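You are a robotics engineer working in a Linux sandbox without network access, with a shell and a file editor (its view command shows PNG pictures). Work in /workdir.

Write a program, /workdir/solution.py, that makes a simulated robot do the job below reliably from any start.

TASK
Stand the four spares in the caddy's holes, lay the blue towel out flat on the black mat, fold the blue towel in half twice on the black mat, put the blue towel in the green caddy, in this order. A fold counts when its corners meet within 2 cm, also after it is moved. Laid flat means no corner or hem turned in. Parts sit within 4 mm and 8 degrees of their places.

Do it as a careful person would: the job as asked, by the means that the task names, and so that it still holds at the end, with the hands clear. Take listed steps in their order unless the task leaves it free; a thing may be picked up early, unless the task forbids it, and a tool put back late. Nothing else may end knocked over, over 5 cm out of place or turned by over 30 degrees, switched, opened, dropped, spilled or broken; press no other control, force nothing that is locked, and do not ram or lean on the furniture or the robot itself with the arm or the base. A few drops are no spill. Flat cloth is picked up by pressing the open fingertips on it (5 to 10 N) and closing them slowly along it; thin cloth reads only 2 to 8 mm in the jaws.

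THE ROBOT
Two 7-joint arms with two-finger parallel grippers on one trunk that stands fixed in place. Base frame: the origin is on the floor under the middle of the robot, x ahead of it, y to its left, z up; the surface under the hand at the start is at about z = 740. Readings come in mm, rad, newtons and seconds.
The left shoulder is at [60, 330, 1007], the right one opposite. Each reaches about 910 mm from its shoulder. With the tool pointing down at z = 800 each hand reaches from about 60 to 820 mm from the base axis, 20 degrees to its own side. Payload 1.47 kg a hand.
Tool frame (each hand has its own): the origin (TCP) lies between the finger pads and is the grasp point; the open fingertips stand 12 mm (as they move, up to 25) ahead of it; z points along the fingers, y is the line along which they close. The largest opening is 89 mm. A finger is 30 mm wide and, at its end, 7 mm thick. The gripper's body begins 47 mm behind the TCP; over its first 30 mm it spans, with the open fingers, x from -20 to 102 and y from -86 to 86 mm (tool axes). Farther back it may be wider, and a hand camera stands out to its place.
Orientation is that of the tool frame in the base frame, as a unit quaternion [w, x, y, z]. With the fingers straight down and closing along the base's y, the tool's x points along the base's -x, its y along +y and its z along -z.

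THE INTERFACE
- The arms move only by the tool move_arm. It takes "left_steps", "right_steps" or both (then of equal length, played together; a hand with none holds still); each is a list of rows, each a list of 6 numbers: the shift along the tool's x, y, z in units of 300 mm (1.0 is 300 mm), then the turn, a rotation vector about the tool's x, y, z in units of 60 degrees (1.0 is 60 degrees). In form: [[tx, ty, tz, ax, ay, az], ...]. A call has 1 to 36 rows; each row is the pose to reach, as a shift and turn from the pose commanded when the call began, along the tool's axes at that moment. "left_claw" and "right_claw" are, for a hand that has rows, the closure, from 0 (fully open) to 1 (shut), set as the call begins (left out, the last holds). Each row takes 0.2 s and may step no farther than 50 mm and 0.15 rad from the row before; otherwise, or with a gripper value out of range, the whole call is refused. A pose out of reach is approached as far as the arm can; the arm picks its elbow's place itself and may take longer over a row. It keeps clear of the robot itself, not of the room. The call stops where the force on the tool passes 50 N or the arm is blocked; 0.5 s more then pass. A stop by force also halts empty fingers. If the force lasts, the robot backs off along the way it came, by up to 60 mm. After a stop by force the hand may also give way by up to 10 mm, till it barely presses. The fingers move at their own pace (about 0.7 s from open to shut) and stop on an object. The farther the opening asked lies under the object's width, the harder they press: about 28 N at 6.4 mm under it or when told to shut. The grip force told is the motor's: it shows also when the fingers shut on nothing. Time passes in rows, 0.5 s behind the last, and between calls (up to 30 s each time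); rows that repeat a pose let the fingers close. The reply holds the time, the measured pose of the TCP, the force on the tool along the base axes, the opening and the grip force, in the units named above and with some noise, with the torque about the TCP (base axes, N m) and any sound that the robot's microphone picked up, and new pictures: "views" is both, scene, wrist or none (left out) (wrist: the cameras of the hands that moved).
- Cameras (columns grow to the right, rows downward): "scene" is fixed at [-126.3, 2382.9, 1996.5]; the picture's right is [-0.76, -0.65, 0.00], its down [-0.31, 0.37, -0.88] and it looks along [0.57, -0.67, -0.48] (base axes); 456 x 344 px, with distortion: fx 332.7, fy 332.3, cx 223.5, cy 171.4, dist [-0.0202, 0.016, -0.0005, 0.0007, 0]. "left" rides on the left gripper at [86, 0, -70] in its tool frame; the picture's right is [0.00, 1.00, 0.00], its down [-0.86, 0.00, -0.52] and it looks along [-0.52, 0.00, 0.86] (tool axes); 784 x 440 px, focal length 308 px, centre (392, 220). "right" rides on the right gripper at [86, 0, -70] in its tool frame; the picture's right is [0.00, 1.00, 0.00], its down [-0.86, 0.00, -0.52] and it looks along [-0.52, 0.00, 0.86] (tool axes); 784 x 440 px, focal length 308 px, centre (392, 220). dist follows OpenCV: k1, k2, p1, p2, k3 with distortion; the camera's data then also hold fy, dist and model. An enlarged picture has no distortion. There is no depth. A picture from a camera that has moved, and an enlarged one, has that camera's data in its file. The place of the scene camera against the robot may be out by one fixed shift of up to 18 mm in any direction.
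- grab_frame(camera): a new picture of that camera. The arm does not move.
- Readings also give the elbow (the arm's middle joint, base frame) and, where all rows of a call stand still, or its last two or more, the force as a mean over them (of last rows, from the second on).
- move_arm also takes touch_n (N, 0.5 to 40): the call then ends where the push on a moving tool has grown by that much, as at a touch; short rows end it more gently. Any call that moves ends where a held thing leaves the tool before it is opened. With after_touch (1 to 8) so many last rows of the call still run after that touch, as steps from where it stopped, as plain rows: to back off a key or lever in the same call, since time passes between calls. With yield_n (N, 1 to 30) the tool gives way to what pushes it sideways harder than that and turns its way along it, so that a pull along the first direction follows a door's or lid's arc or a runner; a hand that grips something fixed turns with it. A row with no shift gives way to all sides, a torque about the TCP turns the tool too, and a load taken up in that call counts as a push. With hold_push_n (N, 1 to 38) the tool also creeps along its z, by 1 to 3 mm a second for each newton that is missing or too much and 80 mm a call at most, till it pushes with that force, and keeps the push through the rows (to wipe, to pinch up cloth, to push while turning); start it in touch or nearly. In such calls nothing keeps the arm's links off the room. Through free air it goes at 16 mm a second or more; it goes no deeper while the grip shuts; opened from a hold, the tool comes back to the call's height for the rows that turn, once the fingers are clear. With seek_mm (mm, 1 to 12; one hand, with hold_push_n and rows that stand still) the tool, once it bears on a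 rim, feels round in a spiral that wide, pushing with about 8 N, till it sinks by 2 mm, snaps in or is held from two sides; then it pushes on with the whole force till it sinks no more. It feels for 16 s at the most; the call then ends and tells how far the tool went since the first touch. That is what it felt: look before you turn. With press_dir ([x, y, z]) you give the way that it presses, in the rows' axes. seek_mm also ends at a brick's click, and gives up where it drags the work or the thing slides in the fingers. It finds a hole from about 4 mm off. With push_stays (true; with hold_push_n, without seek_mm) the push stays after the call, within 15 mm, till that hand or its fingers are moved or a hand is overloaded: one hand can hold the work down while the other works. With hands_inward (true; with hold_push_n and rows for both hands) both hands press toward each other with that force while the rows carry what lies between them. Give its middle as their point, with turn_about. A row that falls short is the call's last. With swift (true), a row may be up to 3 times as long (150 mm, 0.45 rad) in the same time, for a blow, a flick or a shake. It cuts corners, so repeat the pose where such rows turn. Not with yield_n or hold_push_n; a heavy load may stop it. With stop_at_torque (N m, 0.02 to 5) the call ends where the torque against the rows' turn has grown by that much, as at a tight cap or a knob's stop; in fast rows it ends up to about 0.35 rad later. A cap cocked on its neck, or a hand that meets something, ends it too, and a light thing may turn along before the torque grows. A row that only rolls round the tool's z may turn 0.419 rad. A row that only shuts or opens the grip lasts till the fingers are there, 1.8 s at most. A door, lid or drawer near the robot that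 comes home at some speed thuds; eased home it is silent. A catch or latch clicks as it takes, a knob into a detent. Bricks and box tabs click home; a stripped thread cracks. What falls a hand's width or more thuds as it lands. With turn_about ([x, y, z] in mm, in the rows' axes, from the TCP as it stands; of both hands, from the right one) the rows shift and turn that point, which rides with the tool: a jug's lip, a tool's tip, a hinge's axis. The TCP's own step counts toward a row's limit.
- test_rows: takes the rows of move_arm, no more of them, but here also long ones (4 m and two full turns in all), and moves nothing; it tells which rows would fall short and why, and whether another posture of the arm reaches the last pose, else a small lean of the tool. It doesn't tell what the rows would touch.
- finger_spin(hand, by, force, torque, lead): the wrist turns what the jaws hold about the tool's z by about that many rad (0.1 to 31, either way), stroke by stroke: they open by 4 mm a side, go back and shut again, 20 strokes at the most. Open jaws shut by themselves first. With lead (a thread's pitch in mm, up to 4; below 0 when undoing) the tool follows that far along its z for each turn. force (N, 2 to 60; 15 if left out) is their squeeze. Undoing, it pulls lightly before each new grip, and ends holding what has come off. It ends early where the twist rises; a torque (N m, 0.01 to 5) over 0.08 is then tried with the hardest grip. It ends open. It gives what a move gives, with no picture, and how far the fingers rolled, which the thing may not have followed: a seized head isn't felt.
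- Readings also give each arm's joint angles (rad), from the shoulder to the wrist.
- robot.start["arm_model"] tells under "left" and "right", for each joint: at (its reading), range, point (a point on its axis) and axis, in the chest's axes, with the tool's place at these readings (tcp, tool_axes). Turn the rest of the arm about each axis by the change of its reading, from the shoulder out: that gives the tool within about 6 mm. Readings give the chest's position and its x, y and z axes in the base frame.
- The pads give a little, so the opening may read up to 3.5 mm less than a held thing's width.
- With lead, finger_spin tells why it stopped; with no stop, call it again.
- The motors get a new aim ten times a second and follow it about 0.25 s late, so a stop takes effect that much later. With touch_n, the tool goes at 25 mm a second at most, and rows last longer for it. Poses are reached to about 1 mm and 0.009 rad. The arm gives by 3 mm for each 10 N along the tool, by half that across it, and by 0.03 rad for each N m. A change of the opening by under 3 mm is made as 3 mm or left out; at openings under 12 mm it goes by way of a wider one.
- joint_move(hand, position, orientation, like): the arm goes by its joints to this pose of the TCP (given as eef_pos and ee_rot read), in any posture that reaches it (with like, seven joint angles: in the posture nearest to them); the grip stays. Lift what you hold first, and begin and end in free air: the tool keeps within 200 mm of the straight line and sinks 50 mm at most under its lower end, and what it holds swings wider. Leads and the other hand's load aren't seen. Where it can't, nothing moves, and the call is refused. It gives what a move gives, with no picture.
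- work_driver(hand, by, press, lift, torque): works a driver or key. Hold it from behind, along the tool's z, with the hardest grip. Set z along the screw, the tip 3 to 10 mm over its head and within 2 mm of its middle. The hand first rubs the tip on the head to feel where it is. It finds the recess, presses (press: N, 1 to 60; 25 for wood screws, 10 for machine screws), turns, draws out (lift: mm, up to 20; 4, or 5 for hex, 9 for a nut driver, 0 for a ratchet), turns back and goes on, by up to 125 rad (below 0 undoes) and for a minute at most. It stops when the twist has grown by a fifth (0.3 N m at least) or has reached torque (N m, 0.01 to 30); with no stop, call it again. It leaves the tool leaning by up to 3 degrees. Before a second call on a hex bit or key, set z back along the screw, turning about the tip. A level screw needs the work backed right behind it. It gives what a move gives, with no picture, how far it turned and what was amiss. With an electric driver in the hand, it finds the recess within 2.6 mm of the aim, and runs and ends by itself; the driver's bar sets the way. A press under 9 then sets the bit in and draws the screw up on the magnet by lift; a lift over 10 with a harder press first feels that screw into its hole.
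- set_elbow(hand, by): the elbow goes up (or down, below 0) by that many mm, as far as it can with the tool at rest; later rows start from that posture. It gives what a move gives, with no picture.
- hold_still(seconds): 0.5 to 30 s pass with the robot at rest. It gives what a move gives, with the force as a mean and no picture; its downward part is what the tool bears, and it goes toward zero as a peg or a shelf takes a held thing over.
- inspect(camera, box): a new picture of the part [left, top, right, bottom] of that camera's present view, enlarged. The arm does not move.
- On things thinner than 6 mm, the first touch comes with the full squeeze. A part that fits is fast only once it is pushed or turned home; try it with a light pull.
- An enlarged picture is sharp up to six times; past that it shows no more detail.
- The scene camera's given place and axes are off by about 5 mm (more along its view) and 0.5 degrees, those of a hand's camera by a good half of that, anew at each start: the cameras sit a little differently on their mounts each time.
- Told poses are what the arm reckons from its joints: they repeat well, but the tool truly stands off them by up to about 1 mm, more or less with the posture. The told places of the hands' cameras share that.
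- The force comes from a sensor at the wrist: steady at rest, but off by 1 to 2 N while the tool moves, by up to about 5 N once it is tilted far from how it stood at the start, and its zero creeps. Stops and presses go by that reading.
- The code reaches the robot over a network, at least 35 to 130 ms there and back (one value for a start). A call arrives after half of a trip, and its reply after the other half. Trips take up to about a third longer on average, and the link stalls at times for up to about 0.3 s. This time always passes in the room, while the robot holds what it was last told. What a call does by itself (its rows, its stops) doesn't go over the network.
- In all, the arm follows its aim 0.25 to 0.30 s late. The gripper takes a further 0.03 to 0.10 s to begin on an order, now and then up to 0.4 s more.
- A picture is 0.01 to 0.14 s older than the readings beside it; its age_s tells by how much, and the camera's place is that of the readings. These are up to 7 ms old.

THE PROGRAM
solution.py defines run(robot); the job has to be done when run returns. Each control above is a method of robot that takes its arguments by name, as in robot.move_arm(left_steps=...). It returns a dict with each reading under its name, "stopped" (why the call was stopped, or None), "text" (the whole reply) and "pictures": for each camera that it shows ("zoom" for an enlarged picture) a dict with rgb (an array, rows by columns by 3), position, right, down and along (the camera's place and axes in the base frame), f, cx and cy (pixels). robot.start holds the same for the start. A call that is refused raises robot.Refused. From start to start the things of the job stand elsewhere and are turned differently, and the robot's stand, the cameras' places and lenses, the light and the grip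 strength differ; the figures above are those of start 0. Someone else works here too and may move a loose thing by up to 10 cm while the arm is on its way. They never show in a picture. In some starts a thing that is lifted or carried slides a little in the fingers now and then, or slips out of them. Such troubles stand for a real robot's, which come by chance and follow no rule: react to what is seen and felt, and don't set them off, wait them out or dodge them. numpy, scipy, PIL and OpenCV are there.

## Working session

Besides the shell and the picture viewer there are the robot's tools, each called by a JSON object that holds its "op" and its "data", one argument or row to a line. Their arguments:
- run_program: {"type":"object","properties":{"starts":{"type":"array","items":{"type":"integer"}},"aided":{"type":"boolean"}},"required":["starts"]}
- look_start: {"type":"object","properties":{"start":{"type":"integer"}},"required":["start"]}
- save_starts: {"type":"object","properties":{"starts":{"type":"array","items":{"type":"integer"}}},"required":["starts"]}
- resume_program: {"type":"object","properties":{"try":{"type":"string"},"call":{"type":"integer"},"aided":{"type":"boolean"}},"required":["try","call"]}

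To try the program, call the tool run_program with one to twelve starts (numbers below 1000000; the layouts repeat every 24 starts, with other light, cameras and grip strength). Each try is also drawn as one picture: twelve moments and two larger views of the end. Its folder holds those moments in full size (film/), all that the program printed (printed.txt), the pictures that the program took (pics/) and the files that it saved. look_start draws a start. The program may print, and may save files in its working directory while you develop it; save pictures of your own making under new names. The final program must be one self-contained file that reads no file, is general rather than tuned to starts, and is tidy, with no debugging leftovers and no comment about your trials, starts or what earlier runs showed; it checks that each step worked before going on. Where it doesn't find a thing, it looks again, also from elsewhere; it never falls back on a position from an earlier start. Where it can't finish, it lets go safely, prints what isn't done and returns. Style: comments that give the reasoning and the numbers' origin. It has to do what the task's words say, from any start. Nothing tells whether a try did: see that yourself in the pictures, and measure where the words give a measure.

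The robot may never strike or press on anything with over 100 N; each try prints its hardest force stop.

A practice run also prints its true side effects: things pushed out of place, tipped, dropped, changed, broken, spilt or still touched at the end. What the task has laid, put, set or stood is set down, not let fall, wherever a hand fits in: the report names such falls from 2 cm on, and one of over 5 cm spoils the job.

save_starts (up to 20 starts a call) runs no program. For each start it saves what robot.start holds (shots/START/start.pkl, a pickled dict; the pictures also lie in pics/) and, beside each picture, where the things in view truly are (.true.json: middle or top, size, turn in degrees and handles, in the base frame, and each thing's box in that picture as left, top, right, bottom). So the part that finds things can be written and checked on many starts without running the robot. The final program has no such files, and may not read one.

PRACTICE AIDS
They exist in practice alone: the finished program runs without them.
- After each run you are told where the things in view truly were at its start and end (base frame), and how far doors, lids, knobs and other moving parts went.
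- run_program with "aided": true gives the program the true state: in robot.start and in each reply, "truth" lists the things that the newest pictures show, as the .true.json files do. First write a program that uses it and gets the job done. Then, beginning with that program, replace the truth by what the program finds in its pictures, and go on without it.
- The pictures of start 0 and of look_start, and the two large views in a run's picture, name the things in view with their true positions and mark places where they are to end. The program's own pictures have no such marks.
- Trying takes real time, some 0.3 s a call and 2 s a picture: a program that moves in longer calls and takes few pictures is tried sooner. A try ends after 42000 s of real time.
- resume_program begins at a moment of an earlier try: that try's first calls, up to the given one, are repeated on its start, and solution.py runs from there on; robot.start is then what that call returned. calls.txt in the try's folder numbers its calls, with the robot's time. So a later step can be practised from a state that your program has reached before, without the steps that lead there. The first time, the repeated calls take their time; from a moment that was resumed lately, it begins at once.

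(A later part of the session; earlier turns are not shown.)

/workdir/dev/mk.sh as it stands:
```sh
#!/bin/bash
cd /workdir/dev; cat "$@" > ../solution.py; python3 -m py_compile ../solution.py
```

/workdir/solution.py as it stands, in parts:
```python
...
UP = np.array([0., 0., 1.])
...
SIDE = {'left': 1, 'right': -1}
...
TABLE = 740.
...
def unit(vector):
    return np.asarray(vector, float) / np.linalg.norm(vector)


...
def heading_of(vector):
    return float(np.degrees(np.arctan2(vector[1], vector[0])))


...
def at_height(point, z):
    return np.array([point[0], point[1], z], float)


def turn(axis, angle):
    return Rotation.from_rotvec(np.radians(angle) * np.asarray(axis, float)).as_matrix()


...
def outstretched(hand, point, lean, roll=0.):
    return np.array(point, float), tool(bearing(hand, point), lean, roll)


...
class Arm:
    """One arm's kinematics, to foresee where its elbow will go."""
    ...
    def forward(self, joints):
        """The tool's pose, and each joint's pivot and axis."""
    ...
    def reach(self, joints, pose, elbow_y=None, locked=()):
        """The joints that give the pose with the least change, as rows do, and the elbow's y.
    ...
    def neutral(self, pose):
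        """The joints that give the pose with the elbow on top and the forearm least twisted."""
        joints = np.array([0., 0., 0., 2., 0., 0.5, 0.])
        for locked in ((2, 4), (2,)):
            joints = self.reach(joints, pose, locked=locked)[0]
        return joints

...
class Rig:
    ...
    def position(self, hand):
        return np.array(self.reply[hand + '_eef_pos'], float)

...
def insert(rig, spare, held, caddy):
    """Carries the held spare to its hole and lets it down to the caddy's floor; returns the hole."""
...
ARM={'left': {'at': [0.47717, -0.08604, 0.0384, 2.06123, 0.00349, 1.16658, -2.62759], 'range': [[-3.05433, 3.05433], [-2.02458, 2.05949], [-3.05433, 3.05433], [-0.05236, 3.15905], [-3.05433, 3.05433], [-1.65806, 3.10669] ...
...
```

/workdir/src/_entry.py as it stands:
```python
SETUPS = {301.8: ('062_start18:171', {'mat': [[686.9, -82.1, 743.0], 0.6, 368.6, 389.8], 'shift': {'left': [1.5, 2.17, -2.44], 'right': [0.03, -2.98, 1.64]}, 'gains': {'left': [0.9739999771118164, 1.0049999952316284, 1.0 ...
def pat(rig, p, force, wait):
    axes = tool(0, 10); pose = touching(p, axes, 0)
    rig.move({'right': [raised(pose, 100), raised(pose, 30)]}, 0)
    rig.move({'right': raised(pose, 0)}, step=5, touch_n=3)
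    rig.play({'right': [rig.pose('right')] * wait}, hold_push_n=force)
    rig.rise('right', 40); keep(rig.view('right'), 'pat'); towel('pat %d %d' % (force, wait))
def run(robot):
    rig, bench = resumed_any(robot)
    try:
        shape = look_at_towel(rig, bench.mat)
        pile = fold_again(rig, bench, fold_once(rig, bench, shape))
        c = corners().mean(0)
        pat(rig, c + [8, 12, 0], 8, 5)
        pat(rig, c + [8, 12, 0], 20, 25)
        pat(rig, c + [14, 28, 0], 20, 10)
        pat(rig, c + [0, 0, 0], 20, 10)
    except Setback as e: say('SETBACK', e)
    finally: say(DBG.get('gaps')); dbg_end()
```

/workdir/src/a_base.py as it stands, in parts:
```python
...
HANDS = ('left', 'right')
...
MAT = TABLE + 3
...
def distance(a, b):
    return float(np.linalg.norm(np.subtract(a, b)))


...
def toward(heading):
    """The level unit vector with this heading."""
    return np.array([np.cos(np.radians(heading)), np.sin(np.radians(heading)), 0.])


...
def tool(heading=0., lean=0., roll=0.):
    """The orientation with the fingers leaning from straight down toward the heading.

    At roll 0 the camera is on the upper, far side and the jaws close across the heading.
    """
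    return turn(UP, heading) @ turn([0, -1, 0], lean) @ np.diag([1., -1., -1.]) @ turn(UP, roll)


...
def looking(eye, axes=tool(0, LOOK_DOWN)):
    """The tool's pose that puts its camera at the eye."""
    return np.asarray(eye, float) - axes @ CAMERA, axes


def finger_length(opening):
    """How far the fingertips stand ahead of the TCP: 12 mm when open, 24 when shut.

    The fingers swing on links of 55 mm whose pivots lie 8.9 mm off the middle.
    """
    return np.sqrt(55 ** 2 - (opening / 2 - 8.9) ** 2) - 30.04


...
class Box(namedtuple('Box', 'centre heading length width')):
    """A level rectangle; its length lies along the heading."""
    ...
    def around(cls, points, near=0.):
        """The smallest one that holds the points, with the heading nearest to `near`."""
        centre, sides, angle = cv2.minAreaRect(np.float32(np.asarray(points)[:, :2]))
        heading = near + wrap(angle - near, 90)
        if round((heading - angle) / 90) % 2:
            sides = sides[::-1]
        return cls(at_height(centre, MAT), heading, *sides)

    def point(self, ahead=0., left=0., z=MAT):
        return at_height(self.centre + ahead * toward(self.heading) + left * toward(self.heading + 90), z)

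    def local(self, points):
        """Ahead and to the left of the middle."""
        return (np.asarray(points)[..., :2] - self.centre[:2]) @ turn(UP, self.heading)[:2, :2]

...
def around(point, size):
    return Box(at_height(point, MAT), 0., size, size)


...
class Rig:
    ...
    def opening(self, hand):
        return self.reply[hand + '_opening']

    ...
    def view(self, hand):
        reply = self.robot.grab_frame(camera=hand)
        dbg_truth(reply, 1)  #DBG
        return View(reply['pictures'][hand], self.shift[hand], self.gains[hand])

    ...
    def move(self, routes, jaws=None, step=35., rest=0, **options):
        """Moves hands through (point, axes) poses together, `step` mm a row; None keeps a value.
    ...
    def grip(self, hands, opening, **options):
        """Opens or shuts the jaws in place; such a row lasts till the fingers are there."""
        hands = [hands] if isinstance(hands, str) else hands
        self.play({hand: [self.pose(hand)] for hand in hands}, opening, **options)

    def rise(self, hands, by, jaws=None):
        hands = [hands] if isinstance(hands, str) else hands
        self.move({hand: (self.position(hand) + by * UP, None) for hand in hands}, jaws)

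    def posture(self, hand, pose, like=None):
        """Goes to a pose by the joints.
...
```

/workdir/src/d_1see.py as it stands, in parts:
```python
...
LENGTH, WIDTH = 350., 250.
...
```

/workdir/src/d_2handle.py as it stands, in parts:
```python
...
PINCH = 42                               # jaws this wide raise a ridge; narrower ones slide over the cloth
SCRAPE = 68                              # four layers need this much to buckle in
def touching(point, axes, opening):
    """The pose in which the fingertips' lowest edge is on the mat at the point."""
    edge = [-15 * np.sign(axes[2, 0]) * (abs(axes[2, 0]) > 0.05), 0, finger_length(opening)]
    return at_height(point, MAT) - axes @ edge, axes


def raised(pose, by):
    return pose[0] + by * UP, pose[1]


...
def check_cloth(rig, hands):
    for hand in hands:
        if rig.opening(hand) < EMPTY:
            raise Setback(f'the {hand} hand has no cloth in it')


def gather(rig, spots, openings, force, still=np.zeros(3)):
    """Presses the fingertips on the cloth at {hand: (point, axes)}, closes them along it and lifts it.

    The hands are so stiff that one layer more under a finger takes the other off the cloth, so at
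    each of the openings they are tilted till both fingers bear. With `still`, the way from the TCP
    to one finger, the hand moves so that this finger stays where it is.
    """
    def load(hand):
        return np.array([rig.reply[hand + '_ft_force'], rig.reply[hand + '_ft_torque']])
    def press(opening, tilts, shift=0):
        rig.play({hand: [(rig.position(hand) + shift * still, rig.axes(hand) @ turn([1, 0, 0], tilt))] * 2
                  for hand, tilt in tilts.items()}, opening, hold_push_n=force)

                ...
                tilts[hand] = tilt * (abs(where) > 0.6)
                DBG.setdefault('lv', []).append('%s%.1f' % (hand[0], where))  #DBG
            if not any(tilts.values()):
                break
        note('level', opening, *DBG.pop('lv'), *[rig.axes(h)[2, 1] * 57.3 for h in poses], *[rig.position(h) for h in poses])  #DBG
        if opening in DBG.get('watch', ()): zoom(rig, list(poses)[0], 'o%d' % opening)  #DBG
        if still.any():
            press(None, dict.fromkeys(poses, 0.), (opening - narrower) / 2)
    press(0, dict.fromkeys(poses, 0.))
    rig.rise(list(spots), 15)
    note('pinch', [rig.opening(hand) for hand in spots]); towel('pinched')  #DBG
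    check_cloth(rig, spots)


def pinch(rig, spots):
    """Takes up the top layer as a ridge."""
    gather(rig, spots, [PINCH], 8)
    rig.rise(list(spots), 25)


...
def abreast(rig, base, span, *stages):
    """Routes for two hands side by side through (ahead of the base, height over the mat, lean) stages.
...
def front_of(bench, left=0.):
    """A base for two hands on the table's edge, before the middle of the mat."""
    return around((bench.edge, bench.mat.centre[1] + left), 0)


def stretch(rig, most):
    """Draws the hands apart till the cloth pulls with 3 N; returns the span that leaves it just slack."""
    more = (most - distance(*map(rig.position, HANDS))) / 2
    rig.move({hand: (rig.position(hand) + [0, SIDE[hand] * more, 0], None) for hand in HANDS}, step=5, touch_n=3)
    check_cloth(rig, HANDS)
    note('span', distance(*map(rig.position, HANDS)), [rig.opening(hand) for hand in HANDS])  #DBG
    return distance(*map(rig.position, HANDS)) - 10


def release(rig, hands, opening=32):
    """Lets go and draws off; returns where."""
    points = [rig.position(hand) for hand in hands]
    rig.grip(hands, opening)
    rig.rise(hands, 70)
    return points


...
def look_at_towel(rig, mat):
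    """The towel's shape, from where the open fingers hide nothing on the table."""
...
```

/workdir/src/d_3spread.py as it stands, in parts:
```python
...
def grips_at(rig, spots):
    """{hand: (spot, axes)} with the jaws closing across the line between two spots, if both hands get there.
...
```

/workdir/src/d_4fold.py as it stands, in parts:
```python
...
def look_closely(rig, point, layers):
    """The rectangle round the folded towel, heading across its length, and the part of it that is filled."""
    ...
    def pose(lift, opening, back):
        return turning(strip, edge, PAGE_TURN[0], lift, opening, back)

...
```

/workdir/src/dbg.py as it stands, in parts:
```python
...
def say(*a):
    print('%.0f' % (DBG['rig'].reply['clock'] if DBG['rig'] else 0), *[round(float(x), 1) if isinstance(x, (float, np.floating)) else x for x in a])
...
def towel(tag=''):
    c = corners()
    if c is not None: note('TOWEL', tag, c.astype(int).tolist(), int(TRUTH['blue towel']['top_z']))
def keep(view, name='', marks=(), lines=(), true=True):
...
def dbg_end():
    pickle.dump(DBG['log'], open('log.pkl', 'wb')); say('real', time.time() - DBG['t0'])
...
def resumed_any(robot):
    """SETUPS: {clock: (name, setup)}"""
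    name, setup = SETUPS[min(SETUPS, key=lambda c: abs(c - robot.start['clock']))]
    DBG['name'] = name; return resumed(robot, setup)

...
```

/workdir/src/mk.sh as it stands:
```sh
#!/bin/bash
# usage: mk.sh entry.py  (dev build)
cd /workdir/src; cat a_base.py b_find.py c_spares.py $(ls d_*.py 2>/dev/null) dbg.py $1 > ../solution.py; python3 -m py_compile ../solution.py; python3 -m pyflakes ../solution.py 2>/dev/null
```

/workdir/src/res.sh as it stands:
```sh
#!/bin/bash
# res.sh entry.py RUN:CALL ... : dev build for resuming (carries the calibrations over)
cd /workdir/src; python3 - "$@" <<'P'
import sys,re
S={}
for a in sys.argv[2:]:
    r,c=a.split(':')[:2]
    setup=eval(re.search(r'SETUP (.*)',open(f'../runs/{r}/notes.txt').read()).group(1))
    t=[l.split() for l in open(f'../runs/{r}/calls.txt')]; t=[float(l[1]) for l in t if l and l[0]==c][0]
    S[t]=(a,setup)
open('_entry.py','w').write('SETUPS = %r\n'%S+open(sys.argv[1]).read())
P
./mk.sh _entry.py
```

View /tmp/a.png

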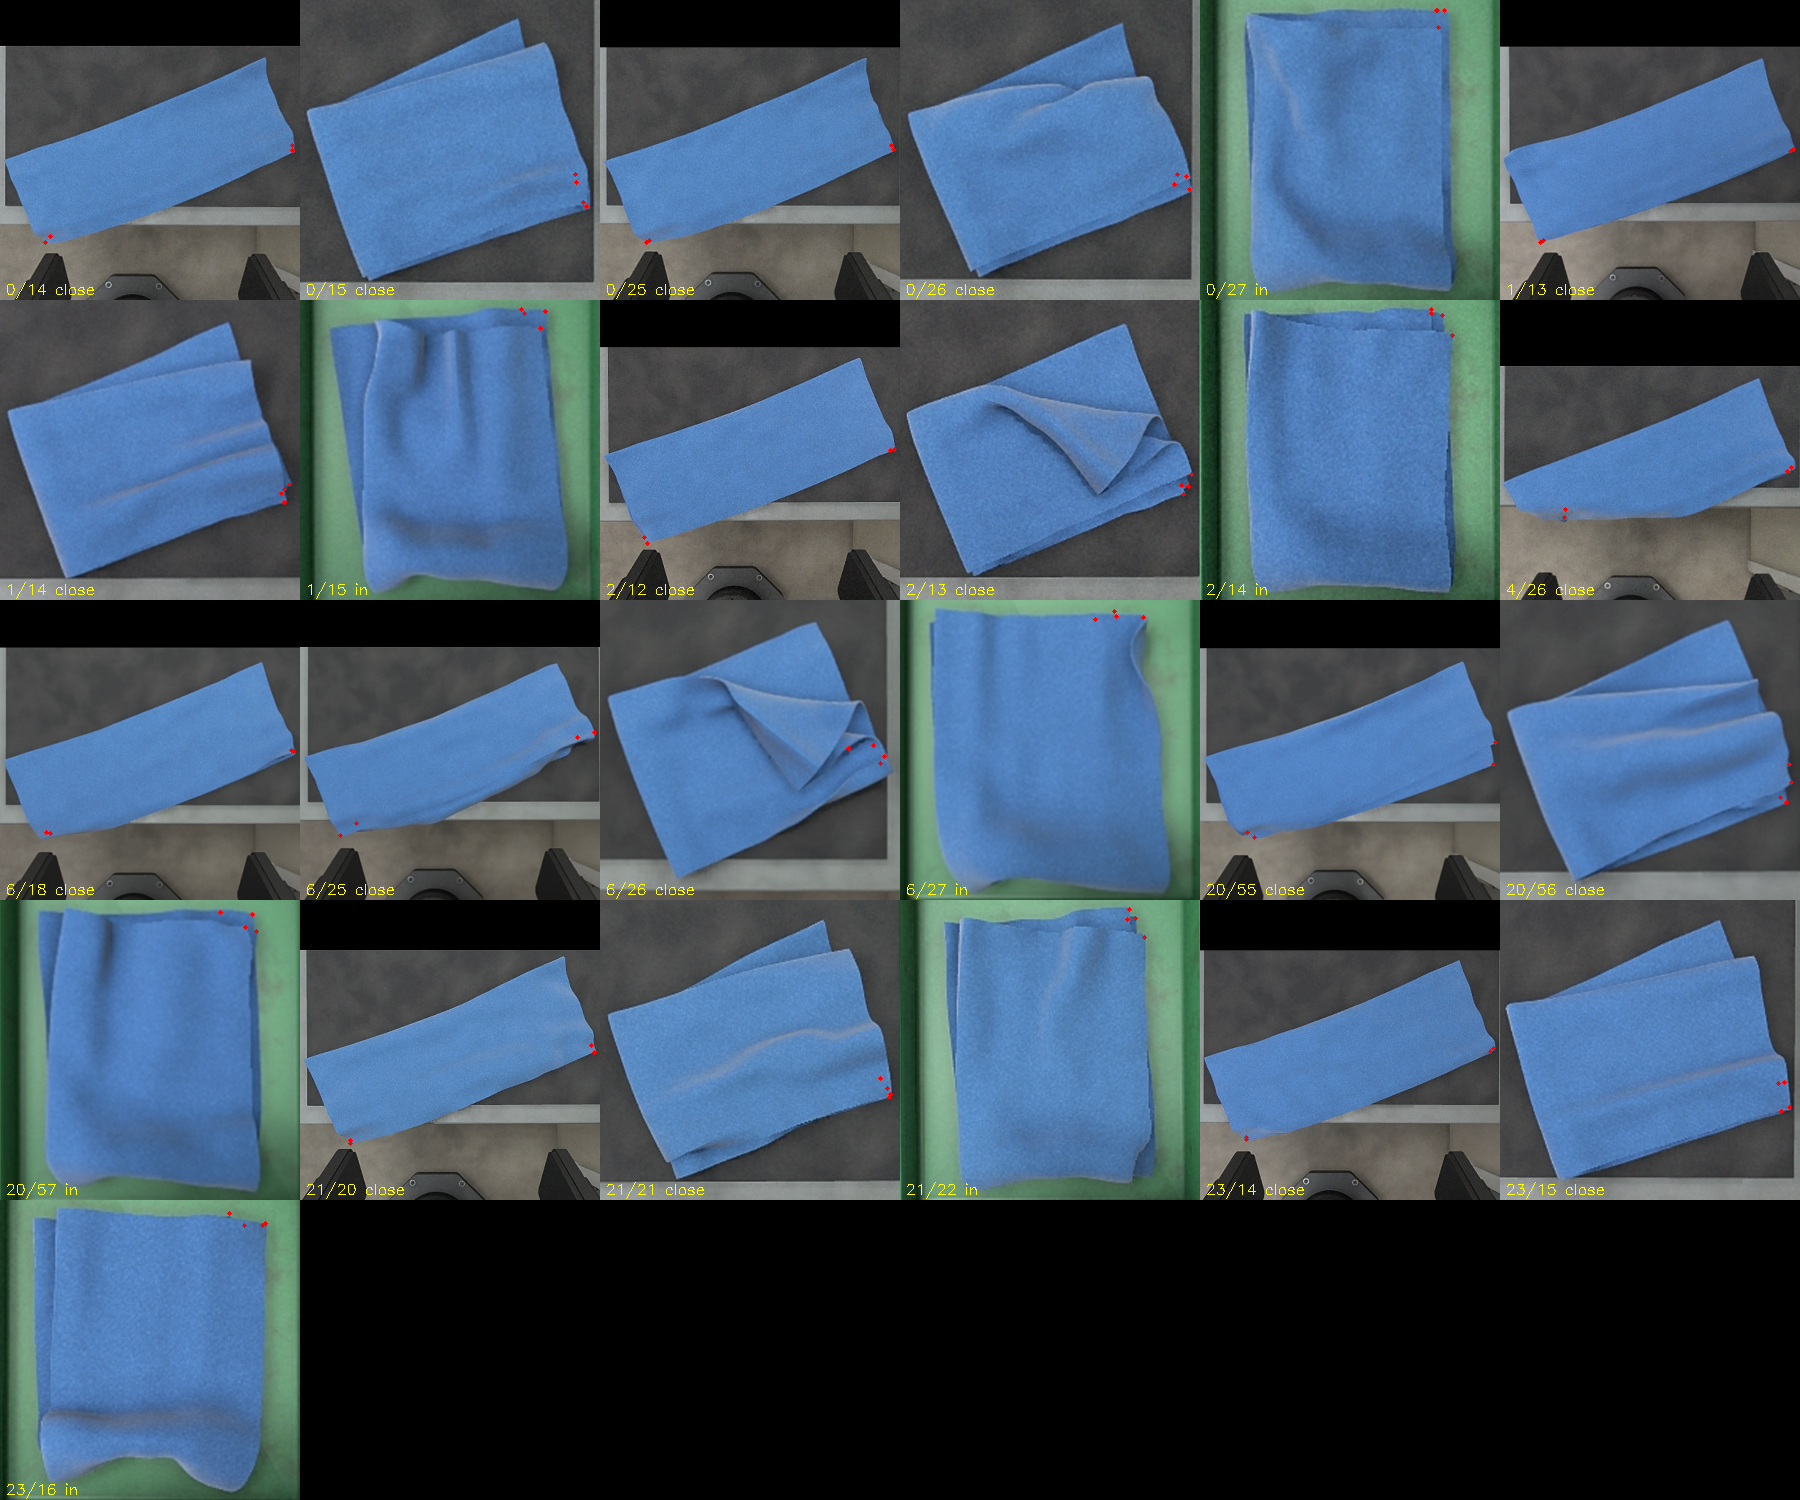

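```bash
cd /workdir/src; grep -n "area 10" ../runs/071_start{2,1,21,23}/notes.txt | cut -c1-100; sed -n 196,204p ../runs/071_start2/calls.txt | cut -c1-100
cp d_4fold.py ../dev/old_d4_pageturn.py
python3 - <<'P'
s=open('d_2handle.py').read()
s=s.replace("""    press(0, dict.fromkeys(poses, 0.))
    rig.rise(list(spots), 15)
""","""    press(0, dict.fromkeys(poses, 0.))
    rig.rise(list(spots), lift)
""").replace("def gather(rig, spots, openings, force, still=np.zeros(3)):","def gather(rig, spots, openings, force, still=np.zeros(3), lift=15):")
open('d_2handle.py','w').write(s)
P
cat > e4.py <<'P'
def fold_once(rig, bench, shape):
    box = Box.around([corner.point for corner in shape.corners])
    spots = []
    for side in (1, -1):
        ends = sorted(shape.corners, key=lambda corner: -side * box.local(corner.point)[1])[:2]
        spots.append(np.mean([corner.point for corner in ends], 0) - 17 * side * toward(box.heading + 90))
    pinch(rig, grips_at(rig, spots))
    rig.move(abreast(rig, box, distance(*spots) - 15, (0, 175, 0)))
    span = stretch(rig, LENGTH)
    hems = front_of(bench)._replace(centre=front_of(bench).point(65))
    rig.move(abreast(rig, hems, span, (-25, 160, 0), (-15, 135, -5)), rest=2)
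    rig.move(abreast(rig, hems, span, (62, 70, -10), (WIDTH / 2 - 5, 38, -15)), step=20)
    check_cloth(rig, HANDS)
    release(rig, HANDS)
    return look_closely(rig, hems.point(WIDTH / 4), 2)

def side(rig, at, name):
    rig.posture('left', looking(at + [-150, 190, 150], tool(-50, 75)))
    keep(rig.view('left'), name); towel(name)

def run(robot):
    rig, bench = resumed_any(robot)
    try:
        shape = look_at_towel(rig, bench.mat)
        strip = fold_once(rig, bench, shape)
        axes = tool(strip.heading)
        gather(rig, {'right': (strip.point(strip.length / 2 - 10), axes)}, [80], 6, lift=6)
        keep(rig.view('right'), 'ridge'); side(rig, strip.point(), 'ridge')
        rig.grip('right', 26)
        keep(rig.view('left'), 'open')
        rig.move({'right': raised(touching(strip.point(), axes, 0), 9)}, step=10)
        keep(rig.view('left'), 'slid'); keep(rig.view('right'), 'slid')
        rig.grip('right', 0); say('reads', rig.opening('right'))
        keep(rig.view('left'), 'shut')
        rig.move({'right': raised(rig.pose('right'), 90)}, step=15); keep(rig.view('left'), 'half'); towel('half')
        rig.move({'right': raised(rig.pose('right'), 100)}, step=15, rest=3); keep(rig.view('left'), 'hung'); towel('hung'); say('reads', rig.opening('right'))
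        hanging = LENGTH / 2 - 15
        def route(*stages): return {'right': [(strip.point(0, -back, MAT + finger_length(0) + height), axes) for back, height in stages]}
        rig.move(route((0, hanging - 5), (70, hanging / 2 - 10), (hanging + 25, 14)), step=15)
        keep(rig.view('left'), 'laid'); towel('laid')
        release(rig, ['right'], SCRAPE)
        pile = look_closely(rig, strip.point(0, -LENGTH / 4), 4)
    except Setback as e: say('SETBACK', e)
    finally: say(DBG.get('gaps')); dbg_end()
P
```

```text
../runs/071_start2/notes.txt:42:384 #207 area 105.7 100.0 [(87, 4), (88, 4), (88, 4), (94, 0)] real 
../runs/071_start1/notes.txt:61:398 #217 area 104.8 99.0 [(87, 6), (92, 1), (90, 3), (86, 0)] real 1
../runs/071_start21/notes.txt:91:555 #296 area 103.2 97.0 [(90, 3), (89, 4), (92, 2), (89, 2)] real 
../runs/071_start23/notes.txt:65:386 #218 area 105.2 100.0 [(90, 1), (88, 5), (90, 2), (92, 1)] real
196 364.5 s joint_move
197 365.8 s move_arm
198 365.9 s grab_frame
199 369.8 s move_arm
200 371.2 s move_arm
201 372.3 s move_arm
202 375.0 s move_arm
203 377.1 s move_arm
204 380.8 s joint_move
```

```bash
cd /workdir/src; sed -n 204,209p ../runs/071_start2/calls.txt; ./res.sh e4.py 071_start2:207
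```

```text
204 380.8 s joint_move
205 382.7 s joint_move
206 384.0 s move_arm
207 384.1 s grab_frame
208 388.5 s move_arm
209 390.6 s move_arm
```

{"op": "resume_program", "data": {
  "try": "071_start2",
  "call": 207,
  "aided": true
}}

```text
start 2: the program ran to its end; ended at 458 s after 47 calls; force stops 0; side effects: none; picture: runs/072_start2/film.png
truly, at the start (base frame, mm): grease pot middle [667.0, 8.0, 770.0], turned -114.0 degrees; oil phial middle [695.0, -90.0, 785.0], turned -99.0 degrees; plug carton middle [683.0, -198.0, 780.0], turned -113.0 degrees; tube spanner middle [627.0, -121.0, 778.0], turned -95.0 degrees; blue towel middle [727.0, 218.0, 759.0], its own corners [[699.0, 221.0, 741.0], [672.0, 152.0, 765.0], [665.0, 182.0, 772.0], [830.0, 277.0, 741.0]], 23% lying open; black mat top [690.0, -85.0, 743.0], turned -90.0 degrees; green caddy top [648.0, -405.0, 744.0], turned -90.0 degrees; green caddy middle [675.0, -405.0, 757.0], turned -90.0 degrees
truly, at the end (base frame, mm): grease pot middle [795.0, -342.0, 771.0], turned -124.0 degrees; oil phial middle [795.0, -392.0, 786.0], turned -108.0 degrees; plug carton middle [795.0, -435.0, 781.0], turned -89.0 degrees; blue towel middle [581.0, -187.0, 758.0], its own corners [[574.0, -81.0, 747.0], [582.0, -104.0, 768.0], [533.0, -126.0, 761.0], [555.0, -136.0, 750.0]], 24% lying open; black mat top [690.0, -85.0, 743.0], turned -90.0 degrees; green caddy top [648.0, -408.0, 744.0], turned -89.0 degrees; green caddy middle [675.0, -407.0, 757.0], turned -89.0 degrees
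438 reads 2.4
444 reads 2.4
458 ['fold1 10/4', 'fold2 62/60']
458 real 812.0
```

```bash
cd /workdir/dev; cut -c1-170 ../runs/072_start2/notes.txt | tail -22; python3 tc.py 072_ . 4 440 "1:"
```

```text
384 #0 SETUP {'mat': [[691.0, -84.0, 743.0], 0.0, 370.0, 388.0], 'shift': {'left': [2.16, -2.22, 3.2], 'right': [-0.79, -0.1, -0.55]}, 'gains': {'left': [0.99500000476837
387 #4 TOWEL  [[775, 92, 746], [520, 92, 749], [519, -260, 744], [774, -257, 750]] 752
394 #7 level 42 l0.3 r-0.1 0.2 -0.2 [648.2  78.5 768.9] [ 647.5 -245.3  768.5]
398 #9 pinch [2.4, 2.4]
398 #9 TOWEL pinched [[760, 95, 747], [535, 94, 749], [534, -262, 744], [759, -260, 750]] 766
402 #12 span 332.1 [2.4, 2.4]
416 #20 TOWEL  [[552, 96, 745], [550, 92, 754], [546, -262, 747], [546, -260, 744]] 756
416 #20 box Box(centre=array([606.8, -84.6, 743. ]), heading=-0.564483642578125, length=138.33587646484375, width=364.99029541015625) 91.8
416 #20 GAP fold1 10.0 4.5 [[3, 179, -2], [1, 175, 6], [-2, -178, 0], [-2, -176, -3]]
422 #23 level 80 r-0.3 0.0 [666.4 -84.8 760.1]
429 #25 pinch [2.8]
429 #25 TOWEL pinched [[559, 95, 744], [562, 75, 752], [573, -243, 746], [571, -256, 744]] 780
433 #28 TOWEL ridge [[559, 95, 744], [562, 75, 752], [573, -243, 746], [571, -256, 744]] 780
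441 #37 TOWEL half [[569, 75, 745], [561, 49, 752], [550, -200, 744], [592, -234, 744]] 867
444 #39 TOWEL hung [[587, -56, 744], [578, -51, 772], [541, -79, 800], [573, -123, 756]] 967
448 #41 TOWEL laid [[574, -81, 747], [583, -109, 768], [533, -128, 766], [555, -137, 751]] 801
458 #47 TOWEL  [[574, -81, 747], [582, -104, 768], [533, -126, 761], [555, -136, 750]] 799
458 #47 box Box(centre=array([ 573.9, -184.2,  743. ]), heading=-23.966476440429688, length=155.05360412597656, width=189.31422424316406) 72.1
458 #47 GAP fold2 62.5 60.9 [[13, 30, -9], [21, 7, 11], [-28, -14, 4], [-6, -24, -6]]
12
```

View /tmp/a.png

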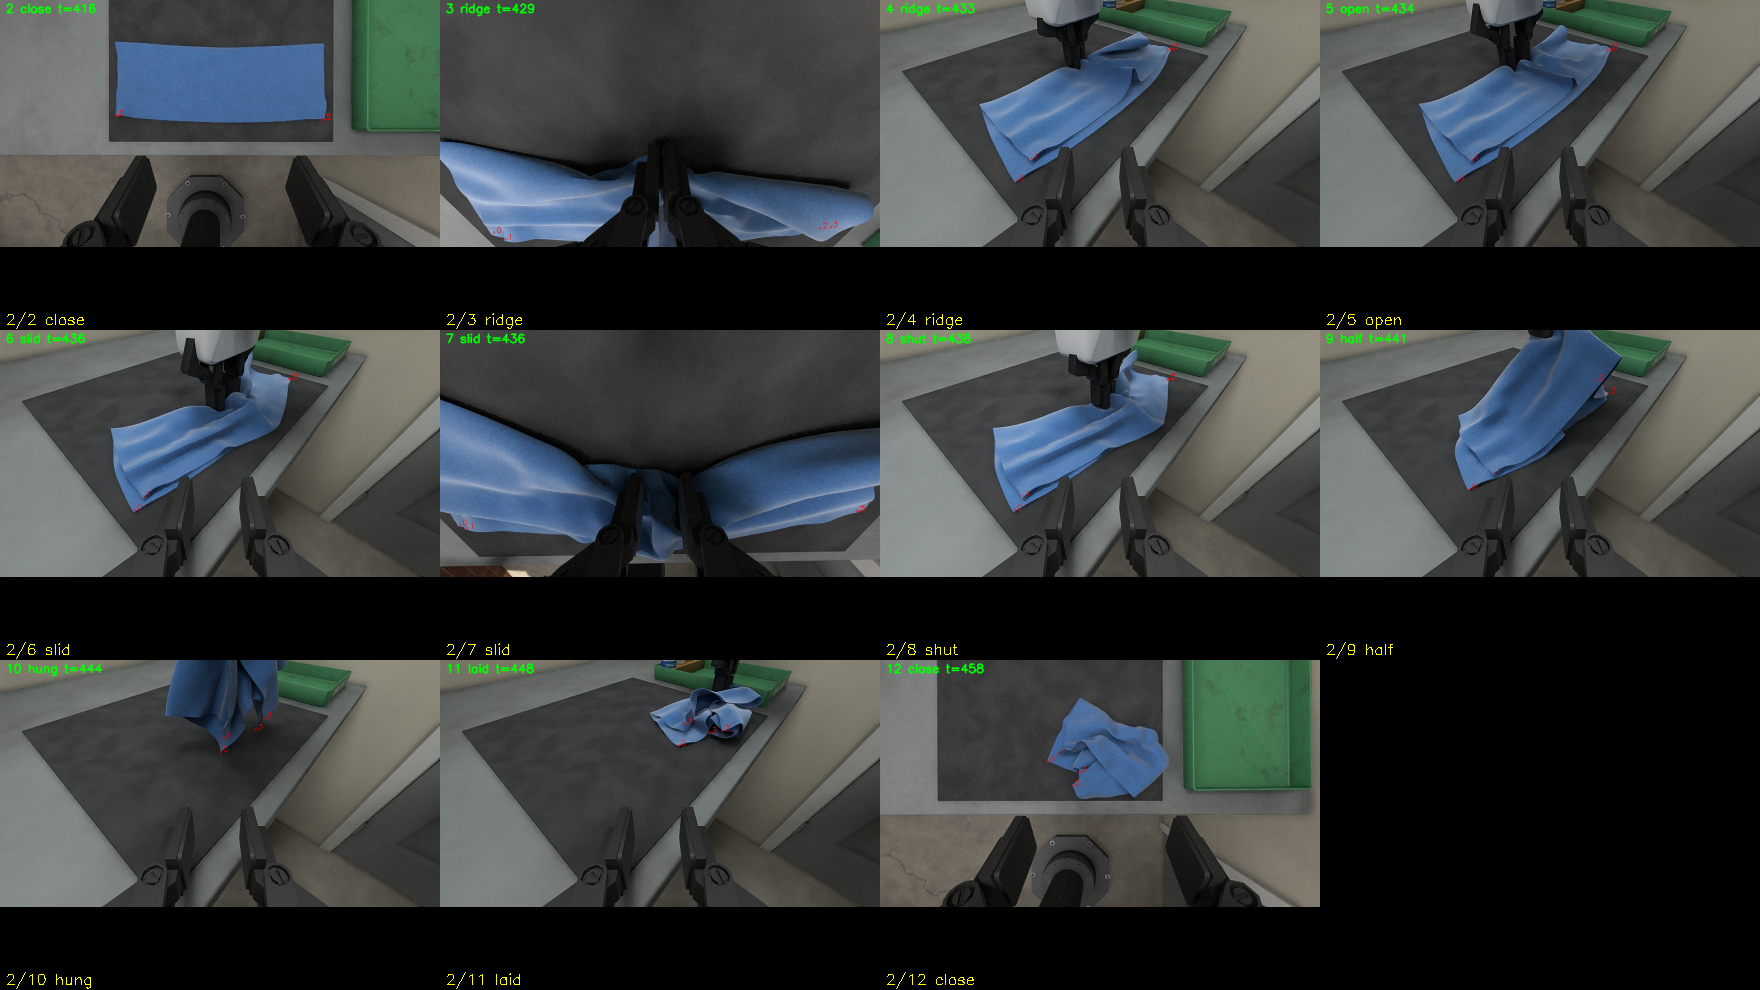

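```bash
cd /workdir/runs; for s in 21 2; do echo "== $s"; grep -h -A14 "GAP fold2" 071_start$s/notes.txt | sed -e 's/\(\.[0-9]\)[0-9]*/\1/g' | cut -c1-150 | grep -v floor; done; grep -n "def \|^[A-Z]" ../dev/old_d2_pleat.py | head -30
```

```text
== 21
623 #327 GAP fold2 16.3 15.8 [[-4, -1, 4], [-6, -1, 1], [1, -1, -2], [9, 3, -2]]
632 #333 level 68 r0.7 r0.5 3.1 [ 576.2 -106.9  764.3]
635 #335 level 58 r0.4 2.9 [ 577.6 -107.9  766.4]
637 #337 level 48 r-0.4 3.1 [ 581.1 -116.2  768.4]
639 #339 level 38 r-0.2 3.5 [ 582.9 -120.2  769.2]
642 #341 level 28 r-1.0 3.4 [ 584.6 -125.   769.8]
644 #343 level 18 r-0.6 3.4 [ 586.1 -128.5  771. ]
647 #346 pinch [9.1]
647 #346 TOWEL pinched [[568, -272, 747], [566, -274, 745], [575, -272, 744], [582, -264, 744]] 788
655 #348 TOWEL over [[762, -470, 793], [758, -462, 774], [735, -467, 775], [732, -454, 770]] 939
666 #354 TOWEL  [[704, -467, 753], [722, -457, 753], [718, -462, 748], [719, -457, 745]] 770
666 #354 box Box(centre=array([ 630.8, -406.4,  743. ]), heading=93.5, length=130.8, width=177.8)
666 #354 GAP in 20.6 20.6 [[-11, -6, 3], [6, 3, 3], [2, -1, -1], [3, 3, -4]]
== 2
467 #243 GAP fold2 17.1 13.2 [[6, 0, 9], [-6, 1, -1], [0, -2, -2], [0, 1, -5]]
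477 #249 level 68 r0.8 r0.3 2.8 [ 572.8 -105.9  763.8]
479 #251 level 58 r0.4 2.9 [ 574.6 -107.4  765.9]
482 #253 level 48 r-0.1 3.1 [ 577.5 -112.7  767.9]
484 #255 level 38 r0.1 3.3 [ 580.  -119.6  768.9]
487 #257 level 28 r-0.4 3.2 [ 581.5 -122.9  770.1]
489 #259 level 18 r-0.5 3.4 [ 583.7 -127.9  770.4]
493 #262 pinch [10.0]
493 #262 TOWEL pinched [[583, -272, 758], [571, -274, 747], [577, -276, 746], [574, -266, 744]] 785
501 #264 TOWEL over [[765, -458, 791], [745, -459, 774], [734, -463, 775], [730, -453, 768]] 938
511 #270 TOWEL  [[704, -466, 753], [721, -453, 751], [719, -461, 747], [721, -454, 745]] 773
511 #270 box Box(centre=array([ 631.2, -401.7,  743. ]), heading=90.6, length=130.2, width=177.5)
511 #270 GAP in 22.3 21.4 [[-12, -7, 4], [4, 5, 2], [2, -2, -2], [4, 4, -4]]
5:EMPTY = 0.9                              # shut jaws read up to 0.4 mm; with one layer in them, 1.5 or more
6:PINCH = 44                               # jaws this wide raise a ridge; narrower ones slide over the cloth
9:def touching(point, axes, opening, z=MAT):
15:def raised(pose, by):
19:def reach_down(rig, hand, spot, heading):
31:def check_cloth(rig, hands):
37:def pinch(rig, spots):
49:def shake(rig, hands, times=2):
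56:def abreast(y, span, *stages):
62:def stretch(rig, most):
71:def release(rig, hands, opening=36):
79:def smooth_out(rig):
88:def stand_by(rig, hand):
92:def look_at_towel(rig, mat):
106:def lay_in_row(rig, hand):
116:def put_down(rig):
137:def within_reach(spot):
142:def trail(rig, mat, shape, held):
157:def grips_at(rig, spots):
168:def hem_spots(shape, hem, inset):
176:def tip_spots(shape, first, second, inset):
184:def best_grips(rig, shape, held, inset):
190:    def freshness(corner):
205:def lay_out(rig, mat, shape, grips):
237:def lies_flat(shape):
242:def spread(rig, mat):
```

```bash
cd /workdir/dev; cat > k9.py <<'P'
import sys; sys.path.insert(0,'/workdir')
from solution import *
A={h:Arm(ARM[h],np.array(ARM['chest'])) for h in HANDS}
def pts(h,pose,ey=None):
    j=A[h].neutral(pose)
    if ey is not None: j=A[h].reach(j,pose,ey)[0]
    p,R,piv,_=A[h].forward(j)
    seg=[piv[3],piv[5],piv[6],p-60*R[:,2]]
    P=np.vstack([np.linspace(a,b,15) for a,b in zip(seg,seg[1:])])
    return P,distance(p,pose[0]),j,piv[3]
def test(name,L,R,ey=None):
    a,ea,ja,_=pts('left',L); b,eb,jb,e=pts('right',R,ey)
    print(name,'gap %.0f'%np.linalg.norm(a[:,None]-b[None],axis=2).min(),'miss %.0f %.0f'%(ea,eb),'j3 %.1f %.1f'%(ja[3],jb[3]),'j6 %.1f %.1f'%(ja[6],jb[6]),'elbow',e)
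for ll in (0,15,28):
  for lr in (0,15,28):
    for ey in (None,-370):
      test(f'R far l{ll} r{lr} {ey}',touching((530,-85),tool(0,ll),42),touching((745,-85),tool(0,lr),42),ey)
for ll,lr in ((28,0),(28,15),(40,28)):
    test(f'L far l{ll} r{lr}',touching((745,-85),tool(0,ll),42),touching((530,-85),tool(0,lr),42))
for y,z in ((-150,200),(-85,200),(50,40),(95,200),(-85,40)):
    for ll,lr in ((15,15),(28,15),(28,28)):
        test(f'lay {y} {z} l{ll} r{lr}',(np.array([467,y,MAT+z]),tool(0,ll)),(np.array([683,y,MAT+z]),tool(0,lr)),-370)
test('abreast 150',touching((600,-10),tool(90),42),touching((600,-160),tool(-90),42))
P
python3 k9.py
```

```text
R far l0 r0 None gap 114 miss 0 1 j3 1.5 0.4 j6 0.7 0.3 elbow [ 340.4 -229.9 1009.8]
R far l0 r0 -370 gap 147 miss 0 7 j3 1.5 0.8 j6 0.7 0.7 elbow [ 356.2 -299.  1008.3]
R far l0 r15 None gap 112 miss 0 0 j3 1.5 1.2 j6 0.7 0.5 elbow [ 317.9 -233.1 1120. ]
R far l0 r15 -370 gap 138 miss 0 1 j3 1.5 1.1 j6 0.7 0.9 elbow [ 356.9 -352.   998.2]
R far l0 r28 None gap 88 miss 0 0 j3 1.5 1.5 j6 0.7 0.8 elbow [ 304.6 -240.2 1151.2]
R far l0 r28 -370 gap 114 miss 0 0 j3 1.5 1.4 j6 0.7 1.2 elbow [ 346.4 -369.  1078.8]
R far l15 r0 None gap 127 miss 0 1 j3 1.7 0.4 j6 1.0 0.3 elbow [ 340.4 -229.9 1009.8]
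R far l15 r0 -370 gap 159 miss 0 7 j3 1.7 0.8 j6 1.0 0.7 elbow [ 356.2 -299.  1008.3]
R far l15 r15 None gap 132 miss 0 0 j3 1.7 1.2 j6 1.0 0.5 elbow [ 317.9 -233.1 1120. ]
R far l15 r15 -370 gap 154 miss 0 1 j3 1.7 1.1 j6 1.0 0.9 elbow [ 356.9 -352.   998.2]
R far l15 r28 None gap 107 miss 0 0 j3 1.7 1.5 j6 1.0 0.8 elbow [ 304.6 -240.2 1151.2]
R far l15 r28 -370 gap 139 miss 0 0 j3 1.7 1.4 j6 1.0 1.2 elbow [ 346.4 -369.  1078.8]
R far l28 r0 None gap 144 miss 0 1 j3 1.8 0.4 j6 1.5 0.3 elbow [ 340.4 -229.9 1009.8]
R far l28 r0 -370 gap 179 miss 0 7 j3 1.8 0.8 j6 1.5 0.7 elbow [ 356.2 -299.  1008.3]
R far l28 r15 None gap 158 miss 0 0 j3 1.8 1.2 j6 1.5 0.5 elbow [ 317.9 -233.1 1120. ]
R far l28 r15 -370 gap 180 miss 0 1 j3 1.8 1.1 j6 1.5 0.9 elbow [ 356.9 -352.   998.2]
R far l28 r28 None gap 137 miss 0 0 j3 1.8 1.5 j6 1.5 0.8 elbow [ 304.6 -240.2 1151.2]
R far l28 r28 -370 gap 169 miss 0 0 j3 1.8 1.4 j6 1.5 1.2 elbow [ 346.4 -369.  1078.8]
L far l28 r0 gap 93 miss 0 0 j3 0.8 2.0 j6 0.8 0.5 elbow [ 224.6 -244.4 1240. ]
L far l28 r15 gap 112 miss 0 0 j3 0.8 2.2 j6 0.8 0.8 elbow [ 211.7 -251.7 1251. ]
L far l40 r28 gap 79 miss 0 0 j3 1.1 1.9 j6 1.3 -1.6 elbow [ 219.  -188.9 1215.5]
lay -150 200 l15 r15 gap 144 miss 0 0 j3 1.6 1.6 j6 1.1 0.7 elbow [ 261.3 -369.6 1223. ]
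lay -150 200 l28 r15 gap 166 miss 0 0 j3 1.7 1.6 j6 1.3 0.7 elbow [ 261.3 -369.6 1223. ]
lay -150 200 l28 r28 gap 143 miss 0 0 j3 1.7 1.8 j6 1.3 0.9 elbow [ 231.6 -368.9 1247.3]
lay -85 200 l15 r15 gap 162 miss 0 0 j3 1.8 1.4 j6 1.0 0.9 elbow [ 303.6 -369.2 1173.8]
lay -85 200 l28 r15 gap 186 miss 0 0 j3 2.0 1.4 j6 1.3 0.9 elbow [ 303.6 -369.2 1173.8]
lay -85 200 l28 r28 gap 160 miss 0 0 j3 2.0 1.7 j6 1.3 1.1 elbow [ 268.6 -369.2 1216. ]
lay 50 40 l15 r15 gap 185 miss 0 4 j3 2.3 1.2 j6 1.0 1.1 elbow [ 355.8 -295.5 1005.7]
lay 50 40 l28 r15 gap 212 miss 0 4 j3 2.3 1.2 j6 1.8 1.1 elbow [ 355.8 -295.5 1005.7]
lay 50 40 l28 r28 gap 181 miss 0 2 j3 2.3 1.4 j6 1.8 1.3 elbow [ 357.3 -323.8  990.6]
lay 95 200 l15 r15 gap 171 miss 0 10 j3 2.3 0.9 j6 0.7 1.0 elbow [ 331.1 -239.2 1090.2]
lay 95 200 l28 r15 gap 195 miss 0 10 j3 2.5 0.9 j6 1.0 1.0 elbow [ 331.1 -239.2 1090.2]
lay 95 200 l28 r28 gap 174 miss 0 5 j3 2.5 1.2 j6 1.0 1.2 elbow [ 341.8 -272.8 1084.4]
lay -85 40 l15 r15 gap 182 miss 0 0 j3 1.9 1.5 j6 1.2 1.0 elbow [ 331.  -369.1 1124.2]
lay -85 40 l28 r15 gap 210 miss 0 0 j3 2.0 1.5 j6 1.7 1.0 elbow [ 331.  -369.1 1124.2]
lay -85 40 l28 r28 gap 185 miss 0 0 j3 2.0 1.7 j6 1.7 1.3 elbow [ 318.2 -369.1 1150.3]
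abreast 150 gap 150 miss 0 0 j3 1.5 1.8 j6 2.1 1.9 elbow [ 257.4 -267.9 1221.2]
```

```bash
cd /workdir/runs; grep -h " edge " 071_*/notes.txt | tr '\n' ';'; echo; grep -h "SHORT" 071_start{15,23}/notes.txt | cut -c1-330 | sed -n '1,2p;26,30p'; grep -h "not between" 071_start{21,23}/notes.txt | sed -e 's/\(\.[0-9]\)[0-9]*/\1/g'| cut -c1-300
```

```text
11 #8 edge 481.0;12 #8 edge 483.0;12 #8 edge 432.0;12 #8 edge 481.0;12 #8 edge 483.0;11 #8 edge 479.0;12 #8 edge 482.2;12 #8 edge 481.0;12 #8 edge 479.5;12 #8 edge 436.1;1059 #534 SETBACK the corner at the edge could not be gripped;11 #8 edge 431.0;12 #8 edge 479.0;696 #350 SETBACK the corner at the edge could not be gripped;
202 #110 SHORT left [578.8 128.3 884.4] [-0.13, 0.43, 0.58, 1.8, -0.3, 0.99, 2.93] ut the tool's z of: [5.585, -0.175]
214 #115 SHORT left [581.8 143.  895.4] [-0.11, 0.39, 0.53, 1.81, -0.28, 1.01, 2.72] ut the tool's z of: [6.283, -0.349]
253 #150 SHORT left [540.3 -85.  838.2] [0.45, 0.91, 0.66, 1.24, -0.93, 1.43, 2.35] t the tool's z of: [5.411, -0.698]
258 #153 SHORT left [539.6 -84.7 839.3] [0.45, 0.9, 0.67, 1.25, -0.94, 1.42, 2.35] ight_elbow: [230.1, -263.8, 1241.9]
53 #37 not between grease pot Place(foot=array([595.3, -21. , 743. ]), heading=np.float64(49.8), lying=False, misfit=1.9) Place(foot=array([571.3, -59.6, 763.5]), heading=np.float64(61.7), lying=True, misfit=7.1)
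53 #37 SETBACK the grease pot is not between the fingers
71 #50 not between grease pot Place(foot=array([595., -20., 743.]), heading=np.float64(1.9), lying=False, misfit=3.3) Place(foot=array([582.3, -65.6, 763.5]), heading=np.float64(85.5), lying=True, misfit=6.6)
71 #50 SETBACK the grease pot is not between the fingers
98 #60 not between plug carton Place(foot=array([ 679.7, -191.1,  743. ]), heading=np.float64(-21.1), lying=False, misfit=0.9) Place(foot=array([ 674.6, -192.9,  743. ]), heading=np.float64(74.3), lying=False, misfit=4.0)
98 #60 SETBACK the plug carton is not between the fingers
```

```bash
cd /workdir/src; python3 - <<'P'
s=open('d_2handle.py').read()
s=s.replace("""    more = (most - distance(*map(rig.position, HANDS))) / 2
    rig.move({hand: (rig.position(hand) + [0, SIDE[hand] * more, 0], None) for hand in HANDS}, step=5, touch_n=3)
""","""    line = at_height(rig.position('left') - rig.position('right'), 0)
    more = (most * unit(line) - line) / 2
    rig.move({hand: (rig.position(hand) + SIDE[hand] * more, None) for hand in HANDS}, step=5, touch_n=3)
""")
open('d_2handle.py','w').write(s)
P
cat > e4.py <<'P'
OVERHANG = 28
def fold_once(rig, bench, shape):
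    box = Box.around([corner.point for corner in shape.corners])
    ends = sorted(shape.corners, key=lambda corner: box.local(corner.point)[0])
    near, far = (np.mean([corner.point for corner in pair], 0) for pair in (ends[:2], ends[2:]))
    way = unit(far - near); heading = heading_of(way)
    spots = {'left': (near + 8 * way, tool(heading, 28)), 'right': (far - 25 * way, tool(heading, 15))}
    for hand in HANDS: rig.posture(hand, raised(touching(*spots[hand], PINCH), 110))
    pinch(rig, spots)
    inset = {'left': (rig.position('left') - near) @ way, 'right': (rig.position('right') - near) @ way}
    def route(*stages):
        return {hand: [(np.array([bench.edge - OVERHANG + inset[hand] - 4 * (hand == 'right'), hems - back, MAT + height]),
                        turn([1, 0, 0], lean) @ tool(0, {'left': 28, 'right': 15}[hand])) for back, height, lean in stages] for hand in HANDS}
    hems = bench.mat.centre[1] + 160
    rig.move({hand: (rig.position(hand) + 175 * UP, None) for hand in HANDS})
    rig.move(route((-5, 215, 0), (-15, 185, 0)), rest=3)
    towel('hung'); keep(rig.view('left'), 'hung')
    rig.move(route((85, 90, 8), (LENGTH / 2 - 5, 38, 15)), step=20)
    check_cloth(rig, HANDS)
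    release(rig, HANDS)
    return look_closely(rig, at_height((bench.edge + 100, hems - 87), MAT), 2)

def gripping(hand, tip, pitch, opening=0.):
    axes = turn([0, 1, 0], pitch) @ turn(UP, -15 * SIDE[hand]) @ tool(0, 90, 90 * SIDE[hand])
    return np.array(tip, float) - axes @ [0, SIDE[hand] * opening / 2, finger_length(opening)], axes

def fold_again(rig, bench, half):
    ys = {hand: half.point(-100, SIDE[hand] * (LENGTH / 4 - 16))[1] for hand in HANDS}
    def poses(back, lift, opening, pitch=29): return {hand: gripping(hand, (bench.edge - back, ys[hand], TABLE + 2 + lift), pitch, opening) for hand in HANDS}
    def routes(*stages): return {hand: [poses(*stage)[hand] for stage in stages] for hand in HANDS}
    for hand in HANDS:
        high = (bench.edge + 20, ys[hand] + 40 * SIDE[hand], MAT + 210)
        rig.posture(hand, outstretched(hand, high, 25))
    say(gripping('left', (0,0,0), 29)[1].round(2).tolist())
    rig.move(routes((50, 150, 75), (50, 40, 75), (50, -42, 75)), 75)
    for h in HANDS: keep(rig.view(h), 'before')
    rig.move(routes((7, -42, 75), (7, -28, 75), (14, 0, 75)), step=5, touch_n=4)
    say(rig.stopped); towel('scooped')
    for opening in (50, 25, 0):
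        rig.move(poses(14, 0, opening), opening, rest=2)
    say('held', [rig.opening(h) for h in HANDS]); towel('held')
    for h in HANDS: keep(rig.view(h), 'held')
    far = half.point(half.length / 2)[0] - 3
    start = bench.edge - 10; end = far - 14
    stages = [(bench.edge - (start + (end - start) * part), up, 0, pitch) for part, up, pitch in ((0.02, 25, 35), (0.12, 58, 45), (0.3, 82, 58), (0.5, 90, 70), (0.7, 80, 82), (0.88, 52, 92), (1, 16, 100))]
    rig.move(routes(*stages), step=15, rest=1)
    towel('landed'); keep(rig.view('right'), 'landed')
    rig.grip(HANDS, 20)
    rig.move({hand: [(rig.position(hand) + [25, 0, 8], None), (rig.position(hand) + [25, 0, 80], None)] for hand in HANDS}, step=15)
    return look_closely(rig, at_height((far - 62, half.centre[1]), MAT), 4)

def run(robot):
    global SKEW
    SKEW = 0
    rig, bench = resumed_any(robot)
    try:
        shape = look_at_towel(rig, bench.mat)
        half = fold_once(rig, bench, shape)
        pile = fold_again(rig, bench, half)
    except Setback as e: say('SETBACK', e)
    finally: say(DBG.get('gaps')); dbg_end()
P
./res.sh e4.py 071_start2:207; cd ..; python3 -c "
from solution import *
for h in HANDS:
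    for pitch,tip in ((29,(466,60 if h=='left' else -80,742)),(100,(690,60 if h=='left' else -80,756))):
        p=gripping(h,tip,pitch,75*(pitch==29)); print(h,p[0],p[1].round(2).T.tolist())
"
```

```text
left [469.9  64.4 782.7] [[-0.23, -0.97, 0.13], [-0.48, -0.0, -0.87], [0.84, -0.26, -0.47]]
left [694.1  66.3 779.1] [[0.04, -0.97, 0.25], [-0.98, -0.0, 0.17], [-0.17, -0.26, -0.95]]
right [469.9 -84.4 782.7] [[-0.23, 0.97, 0.13], [0.48, -0.0, 0.87], [0.84, 0.26, -0.47]]
right [694.1 -86.3 779.1] [[0.04, 0.97, 0.25], [0.98, -0.0, -0.17], [-0.17, 0.26, -0.95]]
```

```bash
cd /workdir/src; sed -i 's/tool(0, 90, 90 \* SIDE\[hand\])/tool(0, 90, -90 * SIDE[hand])/; s/axes @ \[0, SIDE\[hand\] \* opening/axes @ [0, -SIDE[hand] * opening/; /say(gripping/d' e4.py; ./res.sh e4.py 071_start2:207
```

```text
(no output)
```

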